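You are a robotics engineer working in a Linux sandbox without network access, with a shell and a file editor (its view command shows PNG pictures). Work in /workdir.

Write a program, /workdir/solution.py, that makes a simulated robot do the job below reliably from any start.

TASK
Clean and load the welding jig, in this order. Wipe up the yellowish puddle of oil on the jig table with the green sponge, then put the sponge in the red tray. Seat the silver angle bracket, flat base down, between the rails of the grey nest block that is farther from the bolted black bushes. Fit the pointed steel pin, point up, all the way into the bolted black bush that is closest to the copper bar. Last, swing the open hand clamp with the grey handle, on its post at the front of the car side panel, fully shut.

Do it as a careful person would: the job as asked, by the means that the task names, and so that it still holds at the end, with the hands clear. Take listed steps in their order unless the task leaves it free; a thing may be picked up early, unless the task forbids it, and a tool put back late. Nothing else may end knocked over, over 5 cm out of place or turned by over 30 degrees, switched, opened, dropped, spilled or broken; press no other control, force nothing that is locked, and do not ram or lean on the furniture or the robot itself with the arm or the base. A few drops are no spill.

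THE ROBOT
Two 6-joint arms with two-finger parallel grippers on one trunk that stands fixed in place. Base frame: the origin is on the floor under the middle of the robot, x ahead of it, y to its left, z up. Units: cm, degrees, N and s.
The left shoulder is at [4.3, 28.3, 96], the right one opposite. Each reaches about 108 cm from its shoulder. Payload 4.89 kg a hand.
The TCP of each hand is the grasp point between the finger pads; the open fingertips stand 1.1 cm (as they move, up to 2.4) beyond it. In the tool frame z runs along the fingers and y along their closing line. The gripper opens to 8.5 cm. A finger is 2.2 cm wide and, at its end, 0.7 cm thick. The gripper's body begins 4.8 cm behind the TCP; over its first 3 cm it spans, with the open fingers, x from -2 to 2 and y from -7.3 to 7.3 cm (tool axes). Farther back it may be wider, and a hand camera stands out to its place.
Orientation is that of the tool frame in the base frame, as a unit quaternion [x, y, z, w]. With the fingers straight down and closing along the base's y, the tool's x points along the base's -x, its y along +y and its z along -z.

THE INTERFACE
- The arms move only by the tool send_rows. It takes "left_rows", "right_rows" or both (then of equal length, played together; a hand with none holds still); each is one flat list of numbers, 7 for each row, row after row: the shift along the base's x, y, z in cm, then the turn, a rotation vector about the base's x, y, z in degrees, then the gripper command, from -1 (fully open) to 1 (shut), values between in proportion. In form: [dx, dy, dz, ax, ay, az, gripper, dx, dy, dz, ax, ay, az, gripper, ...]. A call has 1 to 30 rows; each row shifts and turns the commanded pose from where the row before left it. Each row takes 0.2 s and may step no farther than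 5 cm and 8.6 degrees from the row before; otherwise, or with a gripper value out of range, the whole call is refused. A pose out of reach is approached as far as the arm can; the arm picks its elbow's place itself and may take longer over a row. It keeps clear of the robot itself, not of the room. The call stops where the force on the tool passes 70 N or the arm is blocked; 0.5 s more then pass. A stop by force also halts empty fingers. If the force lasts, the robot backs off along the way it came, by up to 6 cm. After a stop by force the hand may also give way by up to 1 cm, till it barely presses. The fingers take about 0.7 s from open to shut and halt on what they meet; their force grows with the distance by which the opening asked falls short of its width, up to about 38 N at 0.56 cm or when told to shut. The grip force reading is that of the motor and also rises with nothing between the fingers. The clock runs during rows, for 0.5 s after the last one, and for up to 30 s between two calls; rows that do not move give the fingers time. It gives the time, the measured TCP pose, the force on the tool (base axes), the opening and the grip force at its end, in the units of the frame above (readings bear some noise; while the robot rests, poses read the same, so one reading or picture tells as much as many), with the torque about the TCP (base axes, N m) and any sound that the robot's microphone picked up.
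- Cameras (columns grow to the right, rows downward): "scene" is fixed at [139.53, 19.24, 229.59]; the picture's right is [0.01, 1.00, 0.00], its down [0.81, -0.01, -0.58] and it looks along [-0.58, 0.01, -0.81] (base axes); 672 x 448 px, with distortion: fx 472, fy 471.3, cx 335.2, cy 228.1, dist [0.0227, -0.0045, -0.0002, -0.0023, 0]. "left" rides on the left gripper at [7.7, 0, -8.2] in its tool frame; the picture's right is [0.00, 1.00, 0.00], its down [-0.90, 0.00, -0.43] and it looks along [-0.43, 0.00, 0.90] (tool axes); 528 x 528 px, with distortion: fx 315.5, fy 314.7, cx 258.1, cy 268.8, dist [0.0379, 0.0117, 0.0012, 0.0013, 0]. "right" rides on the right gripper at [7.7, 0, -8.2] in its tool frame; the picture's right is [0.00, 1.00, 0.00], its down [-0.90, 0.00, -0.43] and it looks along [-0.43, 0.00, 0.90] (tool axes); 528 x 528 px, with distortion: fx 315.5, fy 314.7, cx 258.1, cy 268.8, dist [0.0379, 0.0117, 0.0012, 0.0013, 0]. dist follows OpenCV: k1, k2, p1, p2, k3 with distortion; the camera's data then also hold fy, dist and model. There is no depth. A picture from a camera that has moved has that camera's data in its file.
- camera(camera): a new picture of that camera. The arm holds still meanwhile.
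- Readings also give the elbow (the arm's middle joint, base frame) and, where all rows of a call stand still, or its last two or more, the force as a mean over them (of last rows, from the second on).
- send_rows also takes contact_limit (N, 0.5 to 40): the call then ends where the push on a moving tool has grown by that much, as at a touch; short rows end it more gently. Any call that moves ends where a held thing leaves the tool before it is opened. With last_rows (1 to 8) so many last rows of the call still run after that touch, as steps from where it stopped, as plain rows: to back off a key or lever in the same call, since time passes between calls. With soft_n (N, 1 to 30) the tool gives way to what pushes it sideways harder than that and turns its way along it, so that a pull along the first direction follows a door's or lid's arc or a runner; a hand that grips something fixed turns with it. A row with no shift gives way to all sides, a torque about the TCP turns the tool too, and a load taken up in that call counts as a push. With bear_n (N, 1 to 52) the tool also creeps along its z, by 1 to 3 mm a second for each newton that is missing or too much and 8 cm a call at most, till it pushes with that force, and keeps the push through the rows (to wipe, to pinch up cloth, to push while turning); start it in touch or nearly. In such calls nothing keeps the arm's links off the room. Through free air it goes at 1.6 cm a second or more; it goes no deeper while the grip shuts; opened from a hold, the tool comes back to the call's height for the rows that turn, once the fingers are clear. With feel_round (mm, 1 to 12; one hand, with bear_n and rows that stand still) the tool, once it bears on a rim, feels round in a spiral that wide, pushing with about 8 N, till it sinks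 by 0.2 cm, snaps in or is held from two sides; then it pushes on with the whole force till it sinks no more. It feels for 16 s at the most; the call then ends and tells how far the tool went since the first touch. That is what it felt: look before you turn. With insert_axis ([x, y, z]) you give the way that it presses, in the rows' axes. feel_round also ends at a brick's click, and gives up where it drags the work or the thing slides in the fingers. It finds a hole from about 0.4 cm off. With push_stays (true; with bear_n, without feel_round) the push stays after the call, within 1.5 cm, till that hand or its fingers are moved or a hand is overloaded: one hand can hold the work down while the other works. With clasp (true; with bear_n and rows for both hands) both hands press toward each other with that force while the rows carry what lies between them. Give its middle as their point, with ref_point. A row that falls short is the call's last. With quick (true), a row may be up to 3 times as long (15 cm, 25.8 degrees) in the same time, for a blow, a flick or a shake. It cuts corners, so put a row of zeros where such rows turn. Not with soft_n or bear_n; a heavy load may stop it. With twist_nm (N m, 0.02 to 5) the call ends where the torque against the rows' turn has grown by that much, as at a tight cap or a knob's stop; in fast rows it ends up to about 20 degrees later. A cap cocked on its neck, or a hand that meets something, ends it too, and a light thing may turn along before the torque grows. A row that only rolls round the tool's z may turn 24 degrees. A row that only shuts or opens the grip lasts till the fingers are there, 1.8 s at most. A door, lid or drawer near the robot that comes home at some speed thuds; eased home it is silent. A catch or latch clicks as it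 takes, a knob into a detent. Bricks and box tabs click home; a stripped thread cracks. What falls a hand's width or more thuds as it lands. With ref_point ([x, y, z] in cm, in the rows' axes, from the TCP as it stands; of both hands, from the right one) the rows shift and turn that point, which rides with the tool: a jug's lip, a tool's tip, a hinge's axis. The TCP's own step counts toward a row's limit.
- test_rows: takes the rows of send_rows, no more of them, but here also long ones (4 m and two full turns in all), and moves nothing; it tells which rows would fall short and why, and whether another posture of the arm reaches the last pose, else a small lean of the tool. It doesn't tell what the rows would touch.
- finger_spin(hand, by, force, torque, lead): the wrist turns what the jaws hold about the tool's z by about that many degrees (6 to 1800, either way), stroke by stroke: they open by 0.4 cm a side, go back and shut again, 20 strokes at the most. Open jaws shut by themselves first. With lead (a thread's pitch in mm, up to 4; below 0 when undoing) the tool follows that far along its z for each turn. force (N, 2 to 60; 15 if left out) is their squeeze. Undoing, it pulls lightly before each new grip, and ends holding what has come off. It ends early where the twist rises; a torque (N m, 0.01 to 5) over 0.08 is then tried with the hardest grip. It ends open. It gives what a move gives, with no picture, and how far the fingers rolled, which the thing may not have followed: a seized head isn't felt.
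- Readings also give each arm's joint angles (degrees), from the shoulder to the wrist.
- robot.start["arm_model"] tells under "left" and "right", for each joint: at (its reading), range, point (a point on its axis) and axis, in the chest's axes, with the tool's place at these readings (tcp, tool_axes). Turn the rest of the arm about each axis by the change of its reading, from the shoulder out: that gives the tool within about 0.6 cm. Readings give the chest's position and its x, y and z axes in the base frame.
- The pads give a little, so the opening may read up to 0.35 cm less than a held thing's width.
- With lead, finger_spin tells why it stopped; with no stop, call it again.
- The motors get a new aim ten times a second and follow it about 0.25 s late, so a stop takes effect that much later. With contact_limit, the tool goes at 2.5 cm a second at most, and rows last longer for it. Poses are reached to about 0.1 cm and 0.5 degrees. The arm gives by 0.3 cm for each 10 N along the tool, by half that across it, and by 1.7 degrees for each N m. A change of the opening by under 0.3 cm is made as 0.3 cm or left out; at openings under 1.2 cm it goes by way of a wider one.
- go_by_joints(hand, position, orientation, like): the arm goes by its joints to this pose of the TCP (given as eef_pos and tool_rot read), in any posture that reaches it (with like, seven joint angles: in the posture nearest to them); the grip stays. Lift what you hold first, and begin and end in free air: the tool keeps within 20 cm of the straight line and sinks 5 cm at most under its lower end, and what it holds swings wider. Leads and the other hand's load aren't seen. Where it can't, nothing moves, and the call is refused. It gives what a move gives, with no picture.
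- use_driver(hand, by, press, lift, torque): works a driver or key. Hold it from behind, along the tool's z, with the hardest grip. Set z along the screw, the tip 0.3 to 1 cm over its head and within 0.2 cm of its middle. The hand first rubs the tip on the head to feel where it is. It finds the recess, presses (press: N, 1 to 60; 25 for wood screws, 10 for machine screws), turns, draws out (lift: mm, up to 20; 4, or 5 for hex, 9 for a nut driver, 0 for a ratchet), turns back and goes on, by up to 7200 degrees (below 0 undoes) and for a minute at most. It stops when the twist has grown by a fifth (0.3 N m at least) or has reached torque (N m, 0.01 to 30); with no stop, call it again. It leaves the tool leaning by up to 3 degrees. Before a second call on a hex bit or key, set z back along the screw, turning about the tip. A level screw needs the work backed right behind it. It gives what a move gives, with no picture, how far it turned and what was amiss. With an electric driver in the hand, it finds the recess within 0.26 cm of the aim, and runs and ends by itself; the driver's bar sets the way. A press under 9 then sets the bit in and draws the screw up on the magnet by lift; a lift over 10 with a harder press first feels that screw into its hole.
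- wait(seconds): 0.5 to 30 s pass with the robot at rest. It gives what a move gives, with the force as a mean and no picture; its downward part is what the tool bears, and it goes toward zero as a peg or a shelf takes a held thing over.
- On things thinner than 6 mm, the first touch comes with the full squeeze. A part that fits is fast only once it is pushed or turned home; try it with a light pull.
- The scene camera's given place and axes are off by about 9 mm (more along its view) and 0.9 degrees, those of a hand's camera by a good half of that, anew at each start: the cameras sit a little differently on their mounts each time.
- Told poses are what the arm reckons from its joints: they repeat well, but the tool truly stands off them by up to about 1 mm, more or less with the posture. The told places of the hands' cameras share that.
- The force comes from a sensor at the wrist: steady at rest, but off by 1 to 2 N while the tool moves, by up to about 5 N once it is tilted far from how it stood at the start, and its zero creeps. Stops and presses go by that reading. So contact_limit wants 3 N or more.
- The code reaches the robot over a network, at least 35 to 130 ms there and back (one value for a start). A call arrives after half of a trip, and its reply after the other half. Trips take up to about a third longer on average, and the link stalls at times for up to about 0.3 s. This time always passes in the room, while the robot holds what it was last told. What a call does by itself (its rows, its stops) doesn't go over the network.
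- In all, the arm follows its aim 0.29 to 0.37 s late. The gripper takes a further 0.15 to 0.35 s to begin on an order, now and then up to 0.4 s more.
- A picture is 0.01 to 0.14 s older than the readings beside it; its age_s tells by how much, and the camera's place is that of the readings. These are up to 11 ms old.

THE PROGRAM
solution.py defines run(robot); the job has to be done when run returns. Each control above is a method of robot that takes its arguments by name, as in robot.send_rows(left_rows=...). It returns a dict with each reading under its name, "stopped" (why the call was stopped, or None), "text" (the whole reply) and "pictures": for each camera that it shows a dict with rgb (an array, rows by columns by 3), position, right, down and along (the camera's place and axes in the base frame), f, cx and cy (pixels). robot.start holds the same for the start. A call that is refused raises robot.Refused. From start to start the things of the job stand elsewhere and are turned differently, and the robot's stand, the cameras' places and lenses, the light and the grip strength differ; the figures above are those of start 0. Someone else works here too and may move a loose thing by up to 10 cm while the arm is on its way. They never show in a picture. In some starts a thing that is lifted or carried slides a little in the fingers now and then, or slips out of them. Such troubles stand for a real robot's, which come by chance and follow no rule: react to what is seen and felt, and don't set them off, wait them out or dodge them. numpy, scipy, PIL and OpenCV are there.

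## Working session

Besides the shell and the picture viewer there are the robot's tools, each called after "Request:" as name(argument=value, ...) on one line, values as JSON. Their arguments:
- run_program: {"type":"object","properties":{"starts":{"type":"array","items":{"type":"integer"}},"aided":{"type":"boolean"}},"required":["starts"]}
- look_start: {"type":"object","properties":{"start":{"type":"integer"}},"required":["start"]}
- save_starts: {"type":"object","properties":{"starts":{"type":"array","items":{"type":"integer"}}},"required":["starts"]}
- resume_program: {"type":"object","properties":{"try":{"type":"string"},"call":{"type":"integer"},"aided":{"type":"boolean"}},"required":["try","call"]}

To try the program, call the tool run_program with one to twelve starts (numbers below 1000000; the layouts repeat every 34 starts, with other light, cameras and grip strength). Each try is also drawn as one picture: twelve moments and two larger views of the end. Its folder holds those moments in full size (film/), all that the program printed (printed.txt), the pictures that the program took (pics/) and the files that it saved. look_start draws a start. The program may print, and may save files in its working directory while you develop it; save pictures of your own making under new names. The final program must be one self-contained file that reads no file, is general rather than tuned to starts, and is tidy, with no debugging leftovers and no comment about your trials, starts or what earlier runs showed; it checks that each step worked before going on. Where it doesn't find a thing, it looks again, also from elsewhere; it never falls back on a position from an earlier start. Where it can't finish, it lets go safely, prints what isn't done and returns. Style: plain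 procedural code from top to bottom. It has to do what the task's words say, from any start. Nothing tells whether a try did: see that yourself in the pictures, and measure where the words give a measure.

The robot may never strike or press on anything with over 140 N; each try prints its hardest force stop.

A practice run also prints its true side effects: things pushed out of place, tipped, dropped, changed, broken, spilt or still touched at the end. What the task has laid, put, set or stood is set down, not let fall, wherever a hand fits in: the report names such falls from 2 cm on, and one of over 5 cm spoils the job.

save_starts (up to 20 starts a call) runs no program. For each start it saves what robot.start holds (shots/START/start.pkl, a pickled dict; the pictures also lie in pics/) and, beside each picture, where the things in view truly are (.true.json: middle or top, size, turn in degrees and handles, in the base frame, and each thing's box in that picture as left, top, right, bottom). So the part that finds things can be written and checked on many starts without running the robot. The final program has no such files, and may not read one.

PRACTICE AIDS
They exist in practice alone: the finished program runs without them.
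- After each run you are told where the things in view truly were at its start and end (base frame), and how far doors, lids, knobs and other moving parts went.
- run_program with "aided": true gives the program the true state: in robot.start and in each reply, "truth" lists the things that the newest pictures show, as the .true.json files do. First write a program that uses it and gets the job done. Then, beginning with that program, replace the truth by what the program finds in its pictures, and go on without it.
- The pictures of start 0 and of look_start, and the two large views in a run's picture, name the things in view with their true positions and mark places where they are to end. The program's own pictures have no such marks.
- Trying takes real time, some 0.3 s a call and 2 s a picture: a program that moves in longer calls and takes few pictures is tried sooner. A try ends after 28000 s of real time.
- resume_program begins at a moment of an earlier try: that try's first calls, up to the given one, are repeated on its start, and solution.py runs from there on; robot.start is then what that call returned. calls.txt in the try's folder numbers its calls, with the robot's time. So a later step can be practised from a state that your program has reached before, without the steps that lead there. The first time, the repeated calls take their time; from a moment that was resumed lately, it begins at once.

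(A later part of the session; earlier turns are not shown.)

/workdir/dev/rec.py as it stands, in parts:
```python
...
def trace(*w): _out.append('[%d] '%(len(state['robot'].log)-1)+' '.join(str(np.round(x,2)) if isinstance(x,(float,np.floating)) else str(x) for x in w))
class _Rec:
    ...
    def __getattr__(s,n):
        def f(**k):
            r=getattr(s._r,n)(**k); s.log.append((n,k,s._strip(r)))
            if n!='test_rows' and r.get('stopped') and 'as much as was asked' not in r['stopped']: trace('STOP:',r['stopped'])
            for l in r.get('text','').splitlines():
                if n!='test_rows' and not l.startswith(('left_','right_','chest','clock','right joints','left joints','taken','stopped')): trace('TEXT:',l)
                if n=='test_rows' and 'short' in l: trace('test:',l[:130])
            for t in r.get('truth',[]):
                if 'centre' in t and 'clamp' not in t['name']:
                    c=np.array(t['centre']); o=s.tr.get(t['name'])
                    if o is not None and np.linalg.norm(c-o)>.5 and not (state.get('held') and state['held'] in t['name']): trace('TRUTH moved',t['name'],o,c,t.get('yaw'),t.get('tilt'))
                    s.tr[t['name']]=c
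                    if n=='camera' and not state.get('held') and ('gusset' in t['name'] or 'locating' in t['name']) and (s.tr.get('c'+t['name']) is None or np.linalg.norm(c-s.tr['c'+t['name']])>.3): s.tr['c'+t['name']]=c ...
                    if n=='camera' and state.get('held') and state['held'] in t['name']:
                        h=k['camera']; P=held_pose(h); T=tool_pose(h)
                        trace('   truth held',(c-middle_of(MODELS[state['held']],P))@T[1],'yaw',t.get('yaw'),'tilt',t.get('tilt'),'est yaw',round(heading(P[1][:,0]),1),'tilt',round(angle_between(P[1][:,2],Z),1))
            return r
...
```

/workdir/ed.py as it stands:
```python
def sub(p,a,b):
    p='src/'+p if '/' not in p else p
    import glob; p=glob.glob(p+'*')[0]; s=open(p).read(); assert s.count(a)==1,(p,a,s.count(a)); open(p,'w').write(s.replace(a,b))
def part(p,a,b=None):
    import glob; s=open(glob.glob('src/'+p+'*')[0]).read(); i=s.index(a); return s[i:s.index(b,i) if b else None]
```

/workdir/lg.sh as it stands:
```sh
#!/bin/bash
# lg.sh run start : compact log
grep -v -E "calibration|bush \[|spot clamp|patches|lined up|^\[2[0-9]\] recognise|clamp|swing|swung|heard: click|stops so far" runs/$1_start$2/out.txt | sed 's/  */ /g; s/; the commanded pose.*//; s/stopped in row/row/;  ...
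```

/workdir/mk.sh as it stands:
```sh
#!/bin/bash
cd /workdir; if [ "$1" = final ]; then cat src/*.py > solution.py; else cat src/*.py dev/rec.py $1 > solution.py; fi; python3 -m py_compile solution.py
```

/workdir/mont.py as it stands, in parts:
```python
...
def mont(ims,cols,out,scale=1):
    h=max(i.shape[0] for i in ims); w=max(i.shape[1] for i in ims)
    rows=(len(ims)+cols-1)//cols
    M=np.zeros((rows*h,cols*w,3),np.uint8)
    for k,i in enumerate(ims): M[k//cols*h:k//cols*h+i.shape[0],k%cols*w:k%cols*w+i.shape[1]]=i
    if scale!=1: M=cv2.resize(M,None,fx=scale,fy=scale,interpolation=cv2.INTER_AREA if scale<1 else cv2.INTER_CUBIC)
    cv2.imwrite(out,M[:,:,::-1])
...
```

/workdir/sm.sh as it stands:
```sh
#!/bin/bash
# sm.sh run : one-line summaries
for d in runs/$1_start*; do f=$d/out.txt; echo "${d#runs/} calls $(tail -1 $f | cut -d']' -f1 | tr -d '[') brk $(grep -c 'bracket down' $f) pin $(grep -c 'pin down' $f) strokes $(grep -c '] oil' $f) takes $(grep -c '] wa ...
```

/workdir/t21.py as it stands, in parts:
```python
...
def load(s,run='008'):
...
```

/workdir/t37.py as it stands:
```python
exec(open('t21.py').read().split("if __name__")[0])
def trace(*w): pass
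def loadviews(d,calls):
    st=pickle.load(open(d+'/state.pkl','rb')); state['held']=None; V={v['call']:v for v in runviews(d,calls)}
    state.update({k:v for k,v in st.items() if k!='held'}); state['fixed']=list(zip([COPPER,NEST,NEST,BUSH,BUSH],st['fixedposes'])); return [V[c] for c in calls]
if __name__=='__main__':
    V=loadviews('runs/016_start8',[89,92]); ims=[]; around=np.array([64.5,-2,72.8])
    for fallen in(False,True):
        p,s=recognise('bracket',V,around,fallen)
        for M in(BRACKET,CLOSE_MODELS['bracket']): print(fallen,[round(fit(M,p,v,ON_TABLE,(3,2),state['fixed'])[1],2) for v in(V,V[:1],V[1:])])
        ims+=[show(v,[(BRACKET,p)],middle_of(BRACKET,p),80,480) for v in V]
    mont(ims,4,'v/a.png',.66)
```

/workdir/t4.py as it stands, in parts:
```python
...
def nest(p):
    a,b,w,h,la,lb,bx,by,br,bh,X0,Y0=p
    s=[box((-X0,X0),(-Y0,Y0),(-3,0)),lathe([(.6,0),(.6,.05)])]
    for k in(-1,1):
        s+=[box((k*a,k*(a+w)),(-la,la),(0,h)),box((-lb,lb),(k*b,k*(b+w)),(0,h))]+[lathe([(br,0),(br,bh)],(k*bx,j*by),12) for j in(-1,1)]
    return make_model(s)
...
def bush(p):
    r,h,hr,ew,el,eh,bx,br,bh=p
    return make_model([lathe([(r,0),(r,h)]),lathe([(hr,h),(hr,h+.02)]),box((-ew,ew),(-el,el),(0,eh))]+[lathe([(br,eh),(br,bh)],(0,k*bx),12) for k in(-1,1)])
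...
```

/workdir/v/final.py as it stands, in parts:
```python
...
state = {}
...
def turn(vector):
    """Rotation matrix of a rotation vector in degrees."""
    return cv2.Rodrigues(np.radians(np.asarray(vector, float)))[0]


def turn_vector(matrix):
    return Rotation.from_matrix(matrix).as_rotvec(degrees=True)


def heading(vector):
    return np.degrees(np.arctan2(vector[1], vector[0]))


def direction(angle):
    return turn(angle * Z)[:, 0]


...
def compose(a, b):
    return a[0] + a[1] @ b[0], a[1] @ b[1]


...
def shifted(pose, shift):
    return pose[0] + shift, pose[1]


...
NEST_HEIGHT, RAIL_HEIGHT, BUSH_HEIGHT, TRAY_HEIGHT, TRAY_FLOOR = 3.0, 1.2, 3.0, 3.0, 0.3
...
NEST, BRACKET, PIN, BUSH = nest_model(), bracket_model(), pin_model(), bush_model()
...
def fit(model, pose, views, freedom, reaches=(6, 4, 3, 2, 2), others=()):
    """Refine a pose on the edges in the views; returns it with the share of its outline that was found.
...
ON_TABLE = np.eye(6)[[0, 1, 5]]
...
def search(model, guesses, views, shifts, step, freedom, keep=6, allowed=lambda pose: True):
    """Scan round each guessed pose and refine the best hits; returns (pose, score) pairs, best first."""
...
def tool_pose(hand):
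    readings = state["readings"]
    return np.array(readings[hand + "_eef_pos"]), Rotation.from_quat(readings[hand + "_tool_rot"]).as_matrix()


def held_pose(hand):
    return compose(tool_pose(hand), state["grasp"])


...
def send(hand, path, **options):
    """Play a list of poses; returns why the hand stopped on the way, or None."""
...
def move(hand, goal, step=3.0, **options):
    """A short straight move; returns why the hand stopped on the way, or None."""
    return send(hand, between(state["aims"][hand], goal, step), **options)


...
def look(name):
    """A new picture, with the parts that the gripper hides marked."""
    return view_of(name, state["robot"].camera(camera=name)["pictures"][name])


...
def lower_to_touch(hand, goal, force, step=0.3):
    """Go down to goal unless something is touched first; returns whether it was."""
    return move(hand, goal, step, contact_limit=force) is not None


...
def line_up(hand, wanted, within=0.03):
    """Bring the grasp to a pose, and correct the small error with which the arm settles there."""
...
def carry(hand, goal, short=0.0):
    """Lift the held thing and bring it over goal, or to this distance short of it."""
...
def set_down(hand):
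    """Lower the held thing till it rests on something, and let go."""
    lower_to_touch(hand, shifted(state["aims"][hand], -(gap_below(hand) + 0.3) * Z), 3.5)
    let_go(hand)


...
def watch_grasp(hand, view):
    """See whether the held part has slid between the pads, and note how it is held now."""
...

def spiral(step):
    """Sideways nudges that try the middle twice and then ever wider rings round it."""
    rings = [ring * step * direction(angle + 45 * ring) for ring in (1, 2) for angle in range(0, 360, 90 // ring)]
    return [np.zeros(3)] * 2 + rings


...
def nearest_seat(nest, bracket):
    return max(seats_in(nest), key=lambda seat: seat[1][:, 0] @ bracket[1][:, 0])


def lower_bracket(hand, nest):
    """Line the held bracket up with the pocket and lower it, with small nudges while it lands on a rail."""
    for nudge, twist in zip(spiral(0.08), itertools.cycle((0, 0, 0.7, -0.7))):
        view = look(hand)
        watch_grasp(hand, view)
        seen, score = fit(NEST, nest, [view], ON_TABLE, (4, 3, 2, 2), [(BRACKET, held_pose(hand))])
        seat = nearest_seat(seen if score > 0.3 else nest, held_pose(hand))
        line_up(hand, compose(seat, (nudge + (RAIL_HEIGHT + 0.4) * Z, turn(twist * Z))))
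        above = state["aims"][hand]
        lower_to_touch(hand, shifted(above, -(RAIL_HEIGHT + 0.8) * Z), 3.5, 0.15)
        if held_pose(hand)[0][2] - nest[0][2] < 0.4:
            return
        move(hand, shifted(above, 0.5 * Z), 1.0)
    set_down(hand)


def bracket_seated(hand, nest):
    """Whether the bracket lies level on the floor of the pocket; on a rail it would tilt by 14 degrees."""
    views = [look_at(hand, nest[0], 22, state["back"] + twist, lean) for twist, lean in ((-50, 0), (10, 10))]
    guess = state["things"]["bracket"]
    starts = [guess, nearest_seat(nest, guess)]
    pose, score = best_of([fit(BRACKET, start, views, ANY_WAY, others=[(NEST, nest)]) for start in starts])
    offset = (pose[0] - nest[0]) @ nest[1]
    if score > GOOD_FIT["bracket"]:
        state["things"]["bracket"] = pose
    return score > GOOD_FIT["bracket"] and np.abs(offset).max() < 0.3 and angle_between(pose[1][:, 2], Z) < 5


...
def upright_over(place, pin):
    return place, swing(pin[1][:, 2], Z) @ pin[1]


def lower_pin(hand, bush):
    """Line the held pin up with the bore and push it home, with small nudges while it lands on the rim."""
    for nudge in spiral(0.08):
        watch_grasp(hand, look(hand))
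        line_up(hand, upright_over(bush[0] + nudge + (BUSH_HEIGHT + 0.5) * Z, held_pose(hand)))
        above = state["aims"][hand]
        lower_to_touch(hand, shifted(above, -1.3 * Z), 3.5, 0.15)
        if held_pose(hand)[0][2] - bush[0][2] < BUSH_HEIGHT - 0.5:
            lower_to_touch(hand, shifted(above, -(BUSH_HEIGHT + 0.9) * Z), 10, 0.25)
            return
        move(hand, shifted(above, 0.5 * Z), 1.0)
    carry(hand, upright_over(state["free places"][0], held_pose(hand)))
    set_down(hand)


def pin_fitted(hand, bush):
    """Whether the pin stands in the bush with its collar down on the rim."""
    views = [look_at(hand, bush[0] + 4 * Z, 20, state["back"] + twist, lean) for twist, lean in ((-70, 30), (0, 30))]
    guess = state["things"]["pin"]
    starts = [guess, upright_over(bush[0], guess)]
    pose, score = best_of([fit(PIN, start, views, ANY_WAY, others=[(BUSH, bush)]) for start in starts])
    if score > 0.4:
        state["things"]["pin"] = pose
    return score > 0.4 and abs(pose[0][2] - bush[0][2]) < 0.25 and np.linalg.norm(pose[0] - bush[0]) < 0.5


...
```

```bash
cd /workdir && for s in 2051 2056; do cat runs/021_start$s/printed.txt | head -5; ls runs/021_start$s/pics | wc -l; ls -la --time-style=full-iso runs/021_start$s/pics | tail -2; done; for s in 2043 2064 2070 2072 2073; do echo == $s; ./lg.sh 021 $s | grep -E "in hand|down|home|fitted|seated|STOP|way (pin|br)|nest|bush" | cut -c1-100; done 2>&1 | head -150
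```

```text
20
-rw-r--r-- 1 agent agent    274 1970-01-01 00:00:00.000000000 +0000 024_right.json
-rw-r--r-- 1 agent agent 365294 1970-01-01 00:00:00.000000000 +0000 024_right.png
32
-rw-r--r-- 1 agent agent    274 1970-01-01 00:00:00.000000000 +0000 047_right.json
-rw-r--r-- 1 agent agent 365442 1970-01-01 00:00:00.000000000 +0000 047_right.png
== 2043
[81] way bracket True lean 15.0 15.0 yaw 46.3 45.14 8.0 52.15
[93] in hand bracket 0.63 0.65 [-0.01 0. 0.02] [-0. -0.34 -0. ]
[93] nest 0.61 [-0.06 -0. 0. ] [0. 0. 0.14]
[104] bracket down [0. 0. 0.] 1.2
[106] in hand bracket 0.52 0.57 [-0.01 0. -0.05] [ 0. -0.7 0. ]
[106] nest 0.64 [-0.06 -0.02 0. ] [0. 0. 0.15]
[110] bracket down [0. 0. 0.] 1.22
[112] in hand bracket 0.57 0.61 [-0.03 0. -0.01] [ 0. -0.26 0. ]
[112] nest 0.59 [-0.04 -0.02 0. ] [0. 0. 0.19]
[118] bracket down [0.06 0.06 0. ] 1.24
[120] in hand bracket 0.7 0.77 [-0.05 0. 0.04] [-0. -0.61 -0. ]
[120] nest 0.59 [-0.04 -0.03 0. ] [0. 0. 0.19]
[128] bracket down [-0.06 0.06 0. ] 1.21
[130] in hand bracket 0.54 0.57 [-0.02 -0. -0.03] [-0. -0.52 0. ]
[130] nest 0.53 [-0.08 -0.01 0. ] [0. 0. 0.12]
[135] bracket down [-0.06 -0.06 0. ] 0.03
[144] seated 0.71 [-0.02 -0.1 -0.1 ] 2.3
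[148] way pin True lean 40.0 40.0 yaw -121.87 -121.74 1.8 44.41
[159] in hand pin 0.72 0.82 [ 0. -0. -0.01] [ 0. -0.23 -0. ]
[159] bush 0.63 [-0.07 0.03 0. ]
[162] in hand pin 0.56 0.7 [-0.02 -0. -0.04] [-0. -0.65 -0. ]
[165] pin down [0. 0. 0.] 2.12
[166] pin home 0.02
[175] fitted 0.73 [ 0.03 0. -0.07] 0.07
== 2064
[77] way bracket True lean 15.0 15.0 yaw 43.97 44.93 8.0 33.34
[89] in hand bracket 0.53 0.57 [-0.04 -0. 0.1 ] [-0. -0.01 -0. ]
[89] nest 0.63 [-0. -0.01 0. ] [0. 0. 0.07]
[96] bracket down [0. 0. 0.] 0.03
[105] seated 0.73 [-0.08 -0.05 -0.1 ] 1.27
[109] way pin True lean 40.0 40.0 yaw -115.95 -115.89 1.8 25.05
[121] in hand pin 0.8 0.81 [ 0.01 -0. -0.05] [ 0. -0.17 -0. ]
[121] bush 0.64 [0.02 0.06 0. ]
[124] in hand pin 0.75 0.77 [ 0.07 0. -0.07] [0. 0. 0.]
[128] pin down [0. 0. 0.] 2.75
[130] in hand pin 0.79 0.82 [ 0.05 0. -0.09] [-0. -0.08 0. ]
[135] pin down [0. 0. 0.] 2.78
[137] in hand pin 0.62 0.69 [ 0.08 -0. -0.07] [-0. -0.07 -0. ]
[145] pin down [0.06 0.06 0. ] 2.7
[147] in hand pin 0.79 0.84 [ 0.06 0. -0.06] [ 0. -0.09 0. ]
[152] pin down [-0.06 0.06 0. ] 2.33
[153] pin home 0.01
[162] fitted 0.73 [ 0.11 0.07 -0.01] 0.53
== 2070
[78] way bracket True lean 15.0 15.0 yaw 0.4 -0.24 8.0 24.72
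[89] STOP: row 9 (right hand): the held thing left the tool
[99] way bracket True lean 15.0 15.0 yaw 0.52 -0.24 8.0 28.02
[109] STOP: row 8 (right hand): the held thing left the tool
[119] way bracket True lean 3.37 15.0 yaw -0.48 -0.24 8.0 37.17
[131] in hand bracket 0.3 0.68 [-0.22 0. 0.15] [ 0. -9.82 -0. ]
[131] nest 0.55 [0.02 0. 0. ] [0. 0. 0.15]
[134] bracket down [0. 0. 0.] 0.12
[143] seated 0.67 [-0.02 -0.12 -0.13] 1.63
[147] way pin True lean 40.0 40.0 yaw 179.72 179.34 1.8 21.03
[158] STOP: row 9 (right hand): the held thing left the tool
[167] way pin True lean 45.0 52.0 yaw -114.22 -60.0 1.8 24.78
[179] in hand pin 0.39 0.58 [-0.24 0. 0.32] [-0. -1.9 0. ]
[179] bush 0.66 [-0.04 0.08 0. ]
[182] in hand pin 0.28 0.47 [-0.11 -0. 0.07] [0. 0.62 0. ]
[190] pin down [0. 0. 0.] 2.91
[192] in hand pin 0.32 0.56 [ 0.08 -0. -0.32] [-0. 0.61 -0. ]
[200] pin down [0. 0. 0.] 3.03
[202] in hand pin 0.44 0.49 [-0. 0. 0.08] [-0. -1.25 -0. ]
[205] pin down [0.06 0.06 0. ] 3.01
[207] in hand pin 0.51 0.55 [ 0.2 -0. -0.2] [0. 4.31 0. ]
[211] pin down [-0.06 0.06 0. ] 3.05
[213] in hand pin 0.55 0.55 [ 0.03 -0. -0.02] [0. 0.38 0. ]
[223] pin down [-0.06 -0.06 0. ] 3.02
[225] in hand pin 0.51 0.56 [ 0.28 -0. -0.26] [0. 4.16 0. ]
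[228] pin down [ 0.06 -0.06 0. ] 3.02
[230] in hand pin 0.55 0.56 [ 0.08 0. -0.09] [-0. 0.81 -0. ]
[238] pin down [0. 0.16 0. ] 3.01
[240] in hand pin 0.49 0.56 [ 0.13 -0. -0.09] [-0. 1.24 -0. ]
[244] pin down [-0.11 0.11 0. ] 3.03
[246] in hand pin 0.44 0.44 [ 0.08 0. -0.09] [0. 0.89 0. ]
[249] pin down [-0.16 0. 0. ] 3.05
[251] in hand pin 0.45 0.46 [ 0.09 0. -0.1 ] [0. 0.65 0. ]
[255] pin down [-0.11 -0.11 0. ] 3.03
[257] in hand pin 0.42 0.51 [ 0.26 -0. -0.34] [-0. 3.14 -0. ]
[260] pin down [-0. -0.16 0. ] 3.04
[262] in hand pin 0.36 0.45 [ 0.44 -0. -0.61] [0. 5.29 0. ]
[268] pin down [ 0.11 -0.11 0. ] 2.26
[269] pin home 1.95
[278] fitted 0.66 [ 0.02 -0.02 -0.03] 0.35
== 2072
[81] way bracket True lean 15.0 15.0 yaw 44.87 44.96 8.0 36.59
[93] in hand bracket 0.15 0.73 [-0.09 -0. 0.32] [-0. -4.9 0. ]
[93] nest 0.53 [0.01 0.05 0. ] [0. 0. 0.24]
[101] bracket down [0. 0. 0.] -0.04
[110] seated 0.64 [-0.03 -0.05 -0.13] 0.67
[114] way pin True lean 48.0 48.0 yaw 167.53 -132.22 1.8 14.94
[127] in hand pin 0.35 0.6 [0.03 0. 0.14] [-0. 0.35 0. ]
[127] bush 0.59 [ 0. -0.02 0. ]
[130] in hand pin 0.59 0.67 [-0.05 0. -0.02] [ 0. -0.27 -0. ]
[137] pin down [0. 0. 0.] 2.63
[139] in hand pin 0.49 0.51 [-0.13 -0. 0.03] [-0. -0.65 0. ]
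[144] pin down [0. 0. 0.] 2.61
[146] in hand pin 0.5 0.63 [ 0.01 0. -0.09] [-0. -0.23 0. ]
[152] pin down [0.06 0.06 0. ] 2.3
[153] pin home -0.07
[162] fitted 0.62 [-0.04 -0.04 -0.14] 0.58
== 2073
[78] way bracket True lean 15.0 15.0 yaw 44.46 44.94 8.0 36.75
[89] in hand bracket 0.5 0.64 [ 0.08 -0. -0.1 ] [ 0. -0.51 -0. ]
[89] nest 0.62 [ 0.03 -0.03 0. ] [0. 0. 0.17]
[91] bracket down [0. 0. 0.] 1.14
[93] in hand bracket 0.53 0.67 [ 0.05 0. -0.11] [ 0. -0.24 0. ]
[93] nest 0.58 [ 0.02 -0.04 0. ] [0. 0. 0.34]
[99] bracket down [0. 0. 0.] -0.02
[108] seated 0.73 [ 0.05 -0.02 -0.04] 1.04
[112] way pin True lean 48.0 48.0 yaw 167.51 -132.28 1.8 14.96
[124] in hand pin 0.45 0.64 [-0.02 -0. -0.07] [-0. -0.18 -0. ]
[124] bush 0.67 [-0.01 0.03 0. ]
[127] in hand pin 0.52 0.54 [ 0.08 0. -0.04] [-0. 0.37 0. ]
[133] pin down [0. 0. 0.] 2.84
[135] in hand pin 0.42 0.54 [0.11 0. 0.01] [ 0. 0.42 -0. ]
[139] pin down [0. 0. 0.] 2.77
[141] in hand pin 0.48 0.6 [ 0.09 -0. -0.03] [ 0. 0.14 -0. ]
[149] pin down [0.06 0.06 0. ] 2.83
[151] in hand pin 0.46 0.56 [0.02 0. 0.07] [ 0. 0.26 -0. ]
[155] pin down [-0.06 0.06 0. ] 2.77
[157] in hand pin 0.45 0.56 [ 0.05 -0. 0.05] [ 0. 0.23 -0. ]
[166] pin down [-0.06 -0.06 0. ] 2.19
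[167] pin home 0.04
[176] fitted 0.73 [-0.07 0.11 0.04] 0.17
```

```bash
cd /workdir && cat > t59.py <<'E'
exec(open('t37.py').read().split("if __name__=='__main__':\n    V=load")[0])
d='runs/021_start2070'; log=pickle.load(open(d+'/log.pkl','rb')); calls=[176,179,182,202,240,262]
calls=[max(i for i in range(c+1) if log[i][0]=='camera') for c in calls]
V=loadviews(d,calls); bush=state['fixed'][3][1]
mont([cv2.resize(v['rgb'].astype(np.uint8)[150:420,130:400],(520,520),interpolation=cv2.INTER_CUBIC) for v in V],3,'v/a.png',.85)
E
python3 t59.py && echo ok; grep -h -A3 "way pin" runs/019_start35/out.txt | head -0; for r in 017_start8 017_start32 019_start35 019_start68 018_start92 016_start17 016_start30; do echo $r; grep -E "truth held|pin down" runs/$r/out.txt | tail -4 | cut -c1-110; done
```

```text
ok
017_start8
[136]    truth held [ 0.12 -0.02  0.09] yaw -47.0 tilt 9 est yaw -44.9 tilt 0.7
[302]    truth held [ 0.27 -0.2  -0.11] yaw -125.0 tilt 29 est yaw 62.9 tilt 27.1
[305]    truth held [ 0.3  -0.1  -0.06] yaw -128.0 tilt 2 est yaw 60.1 tilt 0.1
[312] pin down [0. 0. 0.] 2.31
017_start32
[251]    truth held [ 0.04  0.28 -0.06] yaw 67.0 tilt 95 est yaw -16.1 tilt 93.5
[277]    truth held [-0.03  0.03 -0.08] yaw -156.0 tilt 65 est yaw -20.6 tilt 63.6
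[280]    truth held [-0.05 -0.04 -0.1 ] yaw -94.0 tilt 1 est yaw 0.1 tilt 0.2
[290] pin down [0. 0. 0.] 1.98
019_start35
[200]    truth held [0.02 0.09 0.01] yaw -46.0 tilt 1 est yaw -45.8 tilt 0.1
[363]    truth held [ 0.23  0.01 -0.09] yaw 59.0 tilt 26 est yaw 60.0 tilt 24.6
[366]    truth held [ 0.18  0.02 -0.08] yaw 59.0 tilt 1 est yaw 59.9 tilt 0.2
[372] pin down [0. 0. 0.] 2.19
019_start68
[41]    truth held [ 0.02 -0.07  0.97] yaw None tilt None est yaw 135.1 tilt 0.2
[618]    truth held [ 0.18  0.15 -0.13] yaw -119.0 tilt 28 est yaw 90.4 tilt 27.5
[621]    truth held [-0.37  0.02  0.32] yaw -117.0 tilt 3 est yaw 90.0 tilt 0.8
[626] pin down [0. 0. 0.] 2.39
018_start92
[96]    truth held [ 0.08 -0.03  0.05] yaw -45.0 tilt 0 est yaw -44.9 tilt 0.2
[174]    truth held [ 0.03 -0.12  0.12] yaw -18.0 tilt 16 est yaw 0.3 tilt 15.6
[177]    truth held [ 0.04 -0.01  0.14] yaw -18.0 tilt 1 est yaw 0.3 tilt 0.4
[180] pin down [0. 0. 0.] 2.24
016_start17
[173]    truth held [-0.04 -0.01 -0.33] yaw -45.0 tilt 1 est yaw -45.2 tilt 0.1
[291]    truth held [ 0.26 -0.04 -0.31] yaw -77.0 tilt 88 est yaw 110.3 tilt 88.6
[294]    truth held [ 0.13 -0.07 -0.25] yaw 150.0 tilt 3 est yaw 90.0 tilt 0.1
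[303] pin down [0. 0. 0.] 2.06
016_start30
[68]    truth held [-0.51  0.11  0.99] yaw None tilt None est yaw 89.8 tilt 9.1
[142]    truth held [ 0.08  0.01 -0.06] yaw -90.0 tilt 0 est yaw -89.9 tilt 0.3
```

View /workdir/v/a.png

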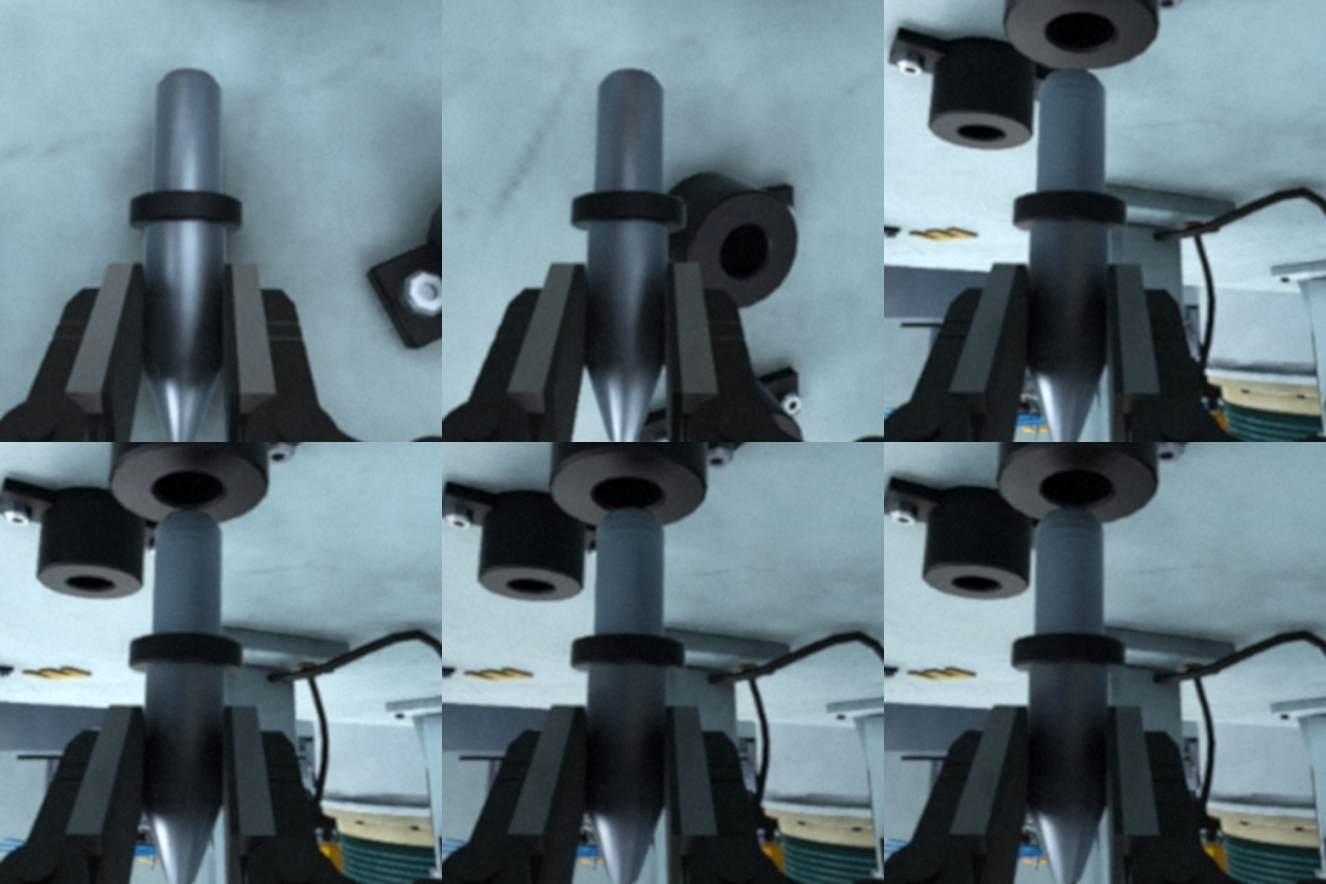

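```bash
cd /workdir && sed -n 186,193p runs/021_start2070/calls.txt | cut -c1-160; cp solution.py v/sol_021.py; cat > solution.py <<'E'
def run(robot):
    s=robot.start; print(s['right_eef_pos'],s['right_contact_force'],s['clock'])
    r=robot.send_rows(right_rows=[0,0,0,0,0,0,1]*2,bear_n=10,feel_round=5,insert_axis=[0,0,-1])
    print([l for l in r['text'].splitlines() if not l.startswith(('left','chest','right_joint','right_elbow'))],r['stopped'])
    robot.camera(camera='right')
E
```

```text
186 365.9 s send_rows
187 367.0 s send_rows
188 368.1 s send_rows
189 369.2 s send_rows
190 371.4 s send_rows
191 372.7 s send_rows
192 372.9 s camera
193 374.6 s send_rows
```

Request:
resume_program(try="runs/021_start2070", call=200)

```text
start 2070: the program ran to its end; ended at 399 s after 2 calls; force stops 0; side effects: pin is still touched; picture: runs/022_start2070/film.png
truly, at the start (base frame, cm): scouring sponge middle [34.0, -57.0, 72.6]; shim tray middle [44.0, -12.0, 72.5], turned -90.0 degrees; gusset bracket middle [49.0, -57.0, 72.8], turned -90.0 degrees; left bracket nest top [60.0, -36.0, 74.0], turned -90.0 degrees; locating pin middle [47.0, -71.0, 75.0], turned -90.0 degrees; left pin bush top [58.0, -92.0, 71.0], turned -90.0 degrees; front middle hand clamp middle [71.0, -8.0, 125.0], turned to 75.0 degrees (shut 0.0, open 75.0); front left hand clamp middle [78.4, 29.7, 119.4], turned to -0.0 degrees (shut 0.0, open 75.0)
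truly, at the end (base frame, cm): scouring sponge middle [44.1, -11.7, 73.0]; shim tray middle [44.0, -12.0, 72.5], turned -90.0 degrees; gusset bracket middle [60.0, -36.1, 75.8], turned -90.0 degrees; left bracket nest top [60.0, -36.0, 74.0], turned -90.0 degrees; locating pin middle [58.0, -92.1, 75.0], turned -29.0 degrees; left pin bush top [58.0, -92.0, 71.0], turned -90.0 degrees; front middle hand clamp middle [71.0, -8.0, 125.0], turned to 75.0 degrees (shut 0.0, open 75.0); front left hand clamp middle [78.4, 29.7, 119.4], turned to -0.0 degrees (shut 0.0, open 75.0); shim middle [55.0, -131.5, 71.1], turned -65.0 degrees
truly, parts that move: front middle hand clamp turns from 0 (shut) to 75 (open) degrees: 75 at the start, 75 to 75 on the way, 75 at the end; front left hand clamp turns from 0 (shut) to 75 (open) degrees: -0 at the start, -0 to -0 on the way, -0 at the end
[56.95, -90.27, 80.7] [0.4, -0.3, 0.7] 383.9
['clock: 398.5', 'right_eef_pos: [57.04, -90.5, 77.58]', 'right_tool_rot: [0.441, 0.779, -0.224, 0.385]', 'right_contact_force: [0.0, -0.3, 1.1]', 'right_mean force: [0.41, -0.01, 6.24]', 'right_moment: [0.1, -0.02, -0.05]', 'right_gripper_width: 1.78', 'right_grasp_force: 42.3', "right joints allow a turn about the tool's z of: [170.0, -170.0]", 'the right tool went since the first touch: [0.13, -0.24, -3.09]', 'stopped in row 2 (right hand): it sank and bears again, or is held from two sides; the commanded pose is now the measured one'] stopped in row 2 (right hand): it sank and bears again, or is held from two sides; the commanded pose is now the measured one
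```

Request:
resume_program(try="runs/021_start2043", call=104)

```text
start 2043: the program ran to its end; ended at 183 s after 2 calls; force stops 0; side effects: bracket is still touched; picture: runs/023_start2043/film.png
truly, at the start (base frame, cm): scouring sponge middle [53.7, -12.7, 72.6]; shim tray middle [29.0, 26.2, 72.5], turned -45.0 degrees; gusset bracket middle [64.3, -2.1, 72.8], turned -45.0 degrees; left bracket nest top [57.3, 20.5, 74.0], turned -45.0 degrees; locating pin middle [72.8, -13.4, 75.0], turned -45.0 degrees; left pin bush top [95.5, -20.5, 71.0], turned -45.0 degrees; front middle hand clamp middle [45.2, 48.1, 125.0], turned to 75.0 degrees (shut 0.0, open 75.0)
truly, at the end (base frame, cm): scouring sponge middle [29.2, 26.2, 73.0]; shim tray middle [29.0, 26.2, 72.5], turned -45.0 degrees; gusset bracket middle [57.3, 20.5, 75.8], turned -45.0 degrees; left bracket nest top [57.3, 20.5, 74.0], turned -45.0 degrees; locating pin middle [72.8, -13.4, 75.0], turned -45.0 degrees; left pin bush top [95.5, -20.5, 71.0], turned -45.0 degrees; front middle hand clamp middle [45.2, 48.1, 125.0], turned to 75.0 degrees (shut 0.0, open 75.0)
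truly, parts that move: front middle hand clamp turns from 0 (shut) to 75 (open) degrees: 75 at the start, 75 to 75 on the way, 75 at the end
[58.06, 21.1, 78.28] [0.7, 0.3, 1.1] 178.5
['clock: 183.3', 'right_eef_pos: [57.94, 21.22, 77.08]', 'right_tool_rot: [-0.382, 0.914, 0.054, 0.126]', 'right_contact_force: [0.2, 0.2, 1.6]', 'right_mean force: [-0.15, 0.0, 5.32]', 'right_moment: [-0.08, 0.07, -0.02]', 'right_gripper_width: 8.0', 'right_grasp_force: 37.9', "right joints allow a turn about the tool's z of: [180.0, -170.0]", 'the right tool went since the first touch: [-0.1, 0.07, -1.2]', 'stopped in row 2 (right hand): it sank and bears again, or is held from two sides; the commanded pose is now the measured one'] stopped in row 2 (right hand): it sank and bears again, or is held from two sides; the commanded pose is now the measured one
```

Request:
resume_program(try="runs/021_start2073", call=133)

```text
start 2073: the program ran to its end; ended at 242 s after 2 calls; force stops 0; side effects: pin is still touched; picture: runs/024_start2073/film.png
truly, at the start (base frame, cm): scouring sponge middle [64.3, -9.2, 72.6]; shim tray middle [39.6, 29.7, 72.5], turned -45.0 degrees; gusset bracket middle [75.0, 1.4, 72.8], turned -45.0 degrees; left bracket nest top [67.9, 24.0, 74.0], turned -45.0 degrees; locating pin middle [83.4, -9.9, 75.0], turned -45.0 degrees; left pin bush top [106.1, -17.0, 71.0], turned -45.0 degrees; front middle hand clamp middle [55.8, 51.6, 125.0], turned to 75.0 degrees (shut 0.0, open 75.0)
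truly, at the end (base frame, cm): scouring sponge middle [39.6, 29.7, 73.0]; shim tray middle [39.6, 29.7, 72.5], turned -45.0 degrees; gusset bracket middle [67.8, 24.0, 75.8], turned -45.0 degrees; left bracket nest top [67.9, 24.0, 74.0], turned -45.0 degrees; locating pin middle [106.0, -17.0, 75.0], turned 15.0 degrees; left pin bush top [106.1, -17.0, 71.0], turned -45.0 degrees; front middle hand clamp middle [55.8, 51.6, 125.0], turned to 75.0 degrees (shut 0.0, open 75.0)
truly, parts that move: front middle hand clamp turns from 0 (shut) to 75 (open) degrees: 75 at the start, 75 to 75 on the way, 75 at the end
[105.54, -17.38, 80.27] [0.7, 0.3, -2.3] 234.3
['clock: 241.7', 'right_eef_pos: [105.41, -17.51, 77.47]', 'right_tool_rot: [0.83, 0.369, 0.385, -0.163]', 'right_contact_force: [0.6, 0.2, -1.7]', 'right_mean force: [0.09, -0.6, 2.85]', 'right_moment: [0.05, -0.18, -0.09]', 'right_gripper_width: 1.78', 'right_grasp_force: 28.5', "right joints allow a turn about the tool's z of: [30.0, -310.0]", 'the right tool went since the first touch: [-0.12, -0.12, 0.0]', 'stopped in row 2 (right hand): it sank and bears again, or is held from two sides; the commanded pose is now the measured one'] stopped in row 2 (right hand): it sank and bears again, or is held from two sides; the commanded pose is now the measured one
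```

```bash
cd /workdir && cat > t60.py <<'E'
import glob,re,numpy as np
np.set_printoptions(precision=2,suppress=True)
A=lambda s:np.array(s.split(),float)
for f in sorted(glob.glob('runs/01[1-9]_start*/out.txt')):
    L=open(f).read().splitlines()
    for a,b in zip(L,L[1:]):
        m=re.search(r'truth held \[(.*?)\] yaw \S+ tilt (\S+) est yaw \S+ tilt (\S+)',a); n=re.search(r'in hand (\w+) (\S+) (\S+) \[(.*?)\] \[(.*?)\]',b)
        if m and n and n[1]=='pin' and float(n[3])>max(float(n[2])+.15,.3):
            e=A(m[1]); ch=A(n[4]); ang=A(n[5])[1]
            print(f[5:-8],n[2],n[3],'mid err before',e,'foot change',ch,'turn',ang,'tilt true/est',m[2],m[3])
E
python3 t60.py | cut -c1-150
```

```text
011_start21 0.48 0.79 mid err before [ 0.09 -0.05  0.2 ] foot change [ 0.05  0.   -0.  ] turn -0.08 tilt true/est 1 0.4
011_start4 0.56 0.74 mid err before [0.12 0.09 0.15] foot change [ 0.23  0.   -0.21] turn 0.28 tilt true/est 0 0.1
011_start58 0.6 0.79 mid err before [-0.12 -0.03  0.08] foot change [ 0.05  0.   -0.11] turn 0.01 tilt true/est 0 0.3
011_start6 0.43 0.79 mid err before [-0.03 -0.01  0.03] foot change [-0.03  0.   -0.09] turn -0.32 tilt true/est 1 0.1
011_start7 0.33 0.73 mid err before [-0.01 -0.05  0.03] foot change [ 0.14  0.   -0.1 ] turn -0.17 tilt true/est 1 0.0
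011_start7 0.37 0.72 mid err before [-0.17 -0.07  0.09] foot change [-0.03  0.   -0.02] turn 0.28 tilt true/est 1 0.2
015_start5 0.49 0.78 mid err before [-0.06 -0.03  0.05] foot change [0.02 0.   0.03] turn -0.09 tilt true/est 0 0.0
016_start15 0.54 0.76 mid err before [-0.01  0.18 -0.17] foot change [-0.06  0.   -0.08] turn -1.18 tilt true/est 1 1.4
016_start15 0.53 0.72 mid err before [-0.01  0.16 -0.17] foot change [-0.01 -0.   -0.02] turn 0.16 tilt true/est 0 0.1
016_start29 0.16 0.81 mid err before [ 0.03 -0.04  0.12] foot change [-0.36 -0.   -0.27] turn -8.89 tilt true/est 1 8.3
016_start29 0.6 0.77 mid err before [-0.04  0.04 -0.02] foot change [-0.02  0.   -0.05] turn -0.11 tilt true/est 0 0.2
017_start30 0.52 0.68 mid err before [ 0.09 -0.09  0.05] foot change [ 0.19 -0.   -0.  ] turn 0.91 tilt true/est 1 0.5
018_start34 0.5 0.69 mid err before [ 0.01 -0.02  0.17] foot change [ 0.04  0.   -0.01] turn 0.51 tilt true/est 0 0.1
018_start49 0.57 0.79 mid err before [-0.05 -0.   -0.13] foot change [ 0.11  0.   -0.18] turn 0.0 tilt true/est 0 0.1
018_start49 0.46 0.76 mid err before [-0.18  0.06  0.13] foot change [0.03 0.   0.05] turn 0.11 tilt true/est 0 0.1
018_start67 0.58 0.76 mid err before [-0.09  0.23 -0.06] foot change [-0.01  0.    0.11] turn 0.3 tilt true/est 48 47.9
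019_start35 0.49 0.65 mid err before [ 0.23  0.01 -0.09] foot change [ 0.05 -0.   -0.19] turn -1.71 tilt true/est 26 24.6
019_start68 0.31 0.59 mid err before [ 0.18  0.15 -0.13] foot change [ 0.54  0.   -0.27] turn 2.27 tilt true/est 28 27.5
019_start68 0.33 0.65 mid err before [-0.37  0.02  0.32] foot change [-0.17 -0.    0.17] turn -1.25 tilt true/est 3 0.8
```

```bash
cd /workdir && python3 - <<'E'
from ed import *
sub('60',part('60','def spiral'),'''def nudges(hand, size):
    """Sideways offsets to try in turn; a picture tells least about the distance along its line of sight."""
    across = heading(tool_pose(hand)[1][:, 1])
    return [np.zeros(3)] * 2 + [size * direction(across + angle) for angle in (90, -90, 0, 180)]


def set_into(hand, seat, depth, slack):
    """Lower the held part into an opening of this depth; returns whether it came within slack of its seat.

    Where the part lands on the edge, the hand presses lightly and feels round for the way in.
    """
    line_up(hand, shifted(seat, (depth + 0.5) * Z))
    above = state["aims"][hand]
    lower_to_touch(hand, shifted(above, -(depth + 0.9) * Z), 3.5, 0.15)
    trace("down", state["held"], held_pose(hand)[0][2] - seat[0][2])
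    if held_pose(hand)[0][2] - seat[0][2] > 0.3:
        send(hand, [state["aims"][hand]] * 2, bear_n=10, feel_round=6, insert_axis=[0, 0, -1])
        trace("felt", held_pose(hand)[0] - seat[0])
    if held_pose(hand)[0][2] - seat[0][2] < slack:
        return True
    move(hand, shifted(state["aims"][hand], (above[0][2] + 0.5 - state["aims"][hand][0][2]) * Z), 1.0)
    return False
''')
sub('75',part('75','def lower_bracket','def bracket_seated'),'''def lower_bracket(hand, nest):
    """Line the held bracket up with the pocket, as both are seen now, and lower it between the rails."""
    for nudge, twist in zip(nudges(hand, 0.25), (0, 0, 1, -1, 1, -1)):
        view = look(hand)
        watch_grasp(hand, view)
        seen, score = fit(NEST, nest, [view], ON_TABLE, (4, 3, 2, 2), [(BRACKET, held_pose(hand))])
        trace("nest", round(score, 2), (seen[0] - nest[0]) @ nest[1], turn_vector(seen[1] @ nest[1].T))
        seat = nearest_seat(seen if score > 0.3 else nest, held_pose(hand))
        if set_into(hand, compose(seat, (np.zeros(3), turn(twist * Z))) if False else (seat[0] + nudge, turn(twist * Z) @ seat[1]), RAIL_HEIGHT, 0.4):
            return
    set_down(hand)


'''.replace("compose(seat, (np.zeros(3), turn(twist * Z))) if False else ",""))
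sub('75',part('75','def lower_pin','def pin_fitted'),'''def lower_pin(hand, bush):
    """Line the held pin up with the bore and push it home; failing that, stand it on the table."""
    for nudge in nudges(hand, 0.5):
        watch_grasp(hand, look(hand))
        if set_into(hand, upright_over(bush[0] + nudge, held_pose(hand)), BUSH_HEIGHT, 1.8):
            return
    carry(hand, upright_over(state["free places"][0], held_pose(hand)))
    set_down(hand)


''')
s=open('dev/rec.py').read().replace("'as much as was asked' not in r['stopped']","'as much as was asked' not in r['stopped'] and 'it sank' not in r['stopped']"); open('dev/rec.py','w').write(s)
s=open('sm.sh').read().replace("'bracket down'","'down bracket'").replace("'pin down'","'down pin'").replace(" strokes"," felt $(grep -c '] felt' $f) strokes").replace("f=$d/out.txt;","f=$d/out.txt; [ -f $f ] || continue;"); open('sm.sh','w').write(s)
E
python3 final.py v/final.py; ./mk.sh dev/fault.py
```

```text
lines 1851 long []
```

Request:
run_program(starts=[102,117,126,130,134,103], aided=true)

```text
start 102: the program ran to its end; ended at 475 s after 308 calls; force stops 0; side effects: none; picture: runs/025_start102/film.png
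truly, at the start (base frame, cm): scouring sponge middle [53.7, -5.7, 72.6]; shim tray middle [29.0, 33.2, 72.5], turned -45.0 degrees; gusset bracket middle [64.3, 4.9, 72.8], turned -45.0 degrees; left bracket nest top [57.3, 27.6, 74.0], turned -45.0 degrees; locating pin middle [72.8, -6.4, 75.0], turned -45.0 degrees; left pin bush top [95.5, -13.4, 71.0], turned -45.0 degrees; front middle hand clamp middle [45.2, 55.1, 125.0], turned to 75.0 degrees (shut 0.0, open 75.0)
truly, at the end (base frame, cm): scouring sponge middle [29.1, 32.9, 73.0]; shim tray middle [29.0, 33.2, 72.5], turned -45.0 degrees; gusset bracket middle [57.3, 27.7, 75.8], turned -45.0 degrees; left bracket nest top [57.3, 27.6, 74.0], turned -45.0 degrees; locating pin middle [95.4, -13.5, 75.0], turned -176.0 degrees; left pin bush top [95.5, -13.4, 71.0], turned -45.0 degrees; front middle hand clamp middle [50.4, 60.3, 119.5], turned to -0.0 degrees (shut 0.0, open 75.0)
truly, parts that move: front middle hand clamp turns from 0 (shut) to 75 (open) degrees: 75 at the start, -0 to 75 on the way, -0 at the end; front left hand clamp turns from 0 (shut) to 75 (open) degrees: -0 at the start, -0 to -0 on the way, -0 at the end
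The job is done.
ok cpu 70

start 117: the program ran to its end; ended at 453 s after 275 calls; force stops 0; side effects: none; picture: runs/025_start117/film.png
truly, at the start (base frame, cm): scouring sponge middle [57.3, -9.2, 72.6]; shim tray middle [32.5, 29.7, 72.5], turned -45.0 degrees; gusset bracket middle [67.9, 1.4, 72.8], turned -45.0 degrees; left bracket nest top [60.8, 24.0, 74.0], turned -45.0 degrees; locating pin middle [76.4, -9.9, 75.0], turned -45.0 degrees; left pin bush top [99.0, -17.0, 71.0], turned -45.0 degrees; front middle hand clamp middle [48.8, 51.6, 125.0], turned to 75.0 degrees (shut 0.0, open 75.0)
truly, at the end (base frame, cm): scouring sponge middle [32.6, 29.7, 73.0]; shim tray middle [32.5, 29.7, 72.5], turned -45.0 degrees; gusset bracket middle [60.9, 24.1, 75.8], turned -45.0 degrees; left bracket nest top [60.8, 24.0, 74.0], turned -45.0 degrees; locating pin middle [99.1, -17.0, 75.0], turned 29.0 degrees; left pin bush top [99.0, -17.0, 71.0], turned -45.0 degrees; front middle hand clamp middle [53.9, 56.7, 119.5], turned to -0.0 degrees (shut 0.0, open 75.0)
truly, parts that move: front middle hand clamp turns from 0 (shut) to 75 (open) degrees: 75 at the start, -0 to 75 on the way, -0 at the end; front left hand clamp turns from 0 (shut) to 75 (open) degrees: -0 at the start, -0 to -0 on the way, -0 at the end
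The job is done.
ok cpu 91

start 126: the program ran to its end; ended at 587 s after 351 calls; force stops 0; side effects: none; picture: runs/025_start126/film.png
truly, at the start (base frame, cm): scouring sponge middle [57.3, -2.1, 72.6]; shim tray middle [32.5, 36.8, 72.5], turned -45.0 degrees; gusset bracket middle [67.9, 8.5, 72.8], turned -45.0 degrees; left bracket nest top [60.8, 31.1, 74.0], turned -45.0 degrees; locating pin middle [76.4, -2.8, 75.0], turned -45.0 degrees; left pin bush top [99.0, -9.9, 71.0], turned -45.0 degrees; front middle hand clamp middle [48.8, 58.7, 125.0], turned to 75.0 degrees (shut 0.0, open 75.0)
truly, at the end (base frame, cm): scouring sponge middle [33.4, 36.3, 73.0]; shim tray middle [32.5, 36.8, 72.5], turned -45.0 degrees; gusset bracket middle [60.8, 31.1, 75.8], turned -45.0 degrees; left bracket nest top [60.8, 31.1, 74.0], turned -45.0 degrees; locating pin middle [93.5, -3.6, 72.2], turned 170.0 degrees; left pin bush top [99.0, -9.9, 71.0], turned -45.0 degrees; front middle hand clamp middle [48.8, 58.7, 125.0], turned to 75.0 degrees (shut 0.0, open 75.0)
truly, parts that move: front middle hand clamp turns from 0 (shut) to 75 (open) degrees: 75 at the start, 75 to 75 on the way, 75 at the end
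Trying again: there is no room to take the bracket.
Trying again: there is no room to take the pin.
Stopped: there is no room to take the pin. Not done: fit the pin, shut the clamp.
ok cpu 227

start 130: the program ran to its end; ended at 334 s after 230 calls; force stops 0; side effects: scouring sponge was let fall 3 cm into its place; picture: runs/025_start130/film.png
truly, at the start (base frame, cm): scouring sponge middle [34.0, -57.0, 72.6]; shim tray middle [44.0, -12.0, 72.5], turned -90.0 degrees; gusset bracket middle [49.0, -57.0, 72.8], turned -90.0 degrees; left bracket nest top [60.0, -36.0, 74.0], turned -90.0 degrees; locating pin middle [47.0, -71.0, 75.0], turned -90.0 degrees; left pin bush top [58.0, -92.0, 71.0], turned -90.0 degrees; front middle hand clamp middle [71.0, -8.0, 125.0], turned to 75.0 degrees (shut 0.0, open 75.0); front left hand clamp middle [78.4, 29.7, 119.4], turned to -0.0 degrees (shut 0.0, open 75.0)
truly, at the end (base frame, cm): scouring sponge middle [43.5, -14.4, 73.0]; shim tray middle [44.0, -12.0, 72.5], turned -90.0 degrees; gusset bracket middle [60.0, -36.0, 75.8], turned -90.0 degrees; left bracket nest top [60.0, -36.0, 74.0], turned -90.0 degrees; locating pin middle [57.9, -92.0, 75.0], turned 148.0 degrees; left pin bush top [58.0, -92.0, 71.0], turned -90.0 degrees; front middle hand clamp middle [78.3, -8.0, 119.5], turned to -0.0 degrees (shut 0.0, open 75.0); front left hand clamp middle [78.4, 29.7, 119.4], turned to -0.0 degrees (shut 0.0, open 75.0)
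truly, parts that move: front middle hand clamp turns from 0 (shut) to 75 (open) degrees: 75 at the start, -0 to 75 on the way, -0 at the end; front left hand clamp turns from 0 (shut) to 75 (open) degrees: -0 at the start, -0 to -0 on the way, -0 at the end
The job is done.
ok cpu 39

start 134: the program ran to its end; ended at 760 s after 384 calls; force stops 0; side effects: none; picture: runs/025_start134/film.png
truly, at the start (base frame, cm): scouring sponge middle [64.3, -9.2, 72.6]; shim tray middle [39.6, 29.7, 72.5], turned -45.0 degrees; gusset bracket middle [75.0, 1.4, 72.8], turned -45.0 degrees; left bracket nest top [67.9, 24.0, 74.0], turned -45.0 degrees; locating pin middle [83.4, -9.9, 75.0], turned -45.0 degrees; left pin bush top [106.1, -17.0, 71.0], turned -45.0 degrees; front middle hand clamp middle [55.8, 51.6, 125.0], turned to 75.0 degrees (shut 0.0, open 75.0)
truly, at the end (base frame, cm): scouring sponge middle [39.7, 30.3, 73.0]; shim tray middle [39.7, 29.8, 72.5], turned -45.0 degrees; gusset bracket middle [67.9, 24.0, 75.8], turned 136.0 degrees; left bracket nest top [67.9, 24.0, 74.0], turned -45.0 degrees; locating pin middle [106.1, -9.2, 72.2], turned -83.0 degrees; left pin bush top [106.1, -17.0, 71.0], turned -45.0 degrees; front middle hand clamp middle [55.8, 51.6, 125.0], turned to 75.0 degrees (shut 0.0, open 75.0)
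truly, parts that move: front middle hand clamp turns from 0 (shut) to 75 (open) degrees: 75 at the start, 75 to 75 on the way, 75 at the end
Trying again: there is no room to take the pin.
Stopped: there is no room to take the pin. Not done: fit the pin, shut the clamp.
ok cpu 263

start 103: the program ran to its end; ended at 433 s after 282 calls; force stops 0; side effects: none; picture: runs/025_start103/film.png
truly, at the start (base frame, cm): scouring sponge middle [53.7, -12.7, 72.6]; shim tray middle [29.0, 26.2, 72.5], turned -45.0 degrees; gusset bracket middle [64.3, -2.1, 72.8], turned -45.0 degrees; left bracket nest top [57.3, 20.5, 74.0], turned -45.0 degrees; locating pin middle [72.8, -13.4, 75.0], turned -45.0 degrees; left pin bush top [95.5, -20.5, 71.0], turned -45.0 degrees; front middle hand clamp middle [45.2, 48.1, 125.0], turned to 75.0 degrees (shut 0.0, open 75.0)
truly, at the end (base frame, cm): scouring sponge middle [28.8, 26.0, 73.0]; shim tray middle [29.0, 26.2, 72.5], turned -45.0 degrees; gusset bracket middle [57.2, 20.5, 75.8], turned -45.0 degrees; left bracket nest top [57.3, 20.5, 74.0], turned -45.0 degrees; locating pin middle [91.2, -12.6, 72.2], turned 134.0 degrees; left pin bush top [95.5, -20.5, 71.0], turned -45.0 degrees; front middle hand clamp middle [45.2, 48.1, 125.0], turned to 75.0 degrees (shut 0.0, open 75.0)
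truly, parts that move: front middle hand clamp turns from 0 (shut) to 75 (open) degrees: 75 at the start, 75 to 75 on the way, 75 at the end
Trying again: there is no room to take the pin.
Stopped: there is no room to take the pin. Not done: fit the pin, shut the clamp.
ok cpu 119
```

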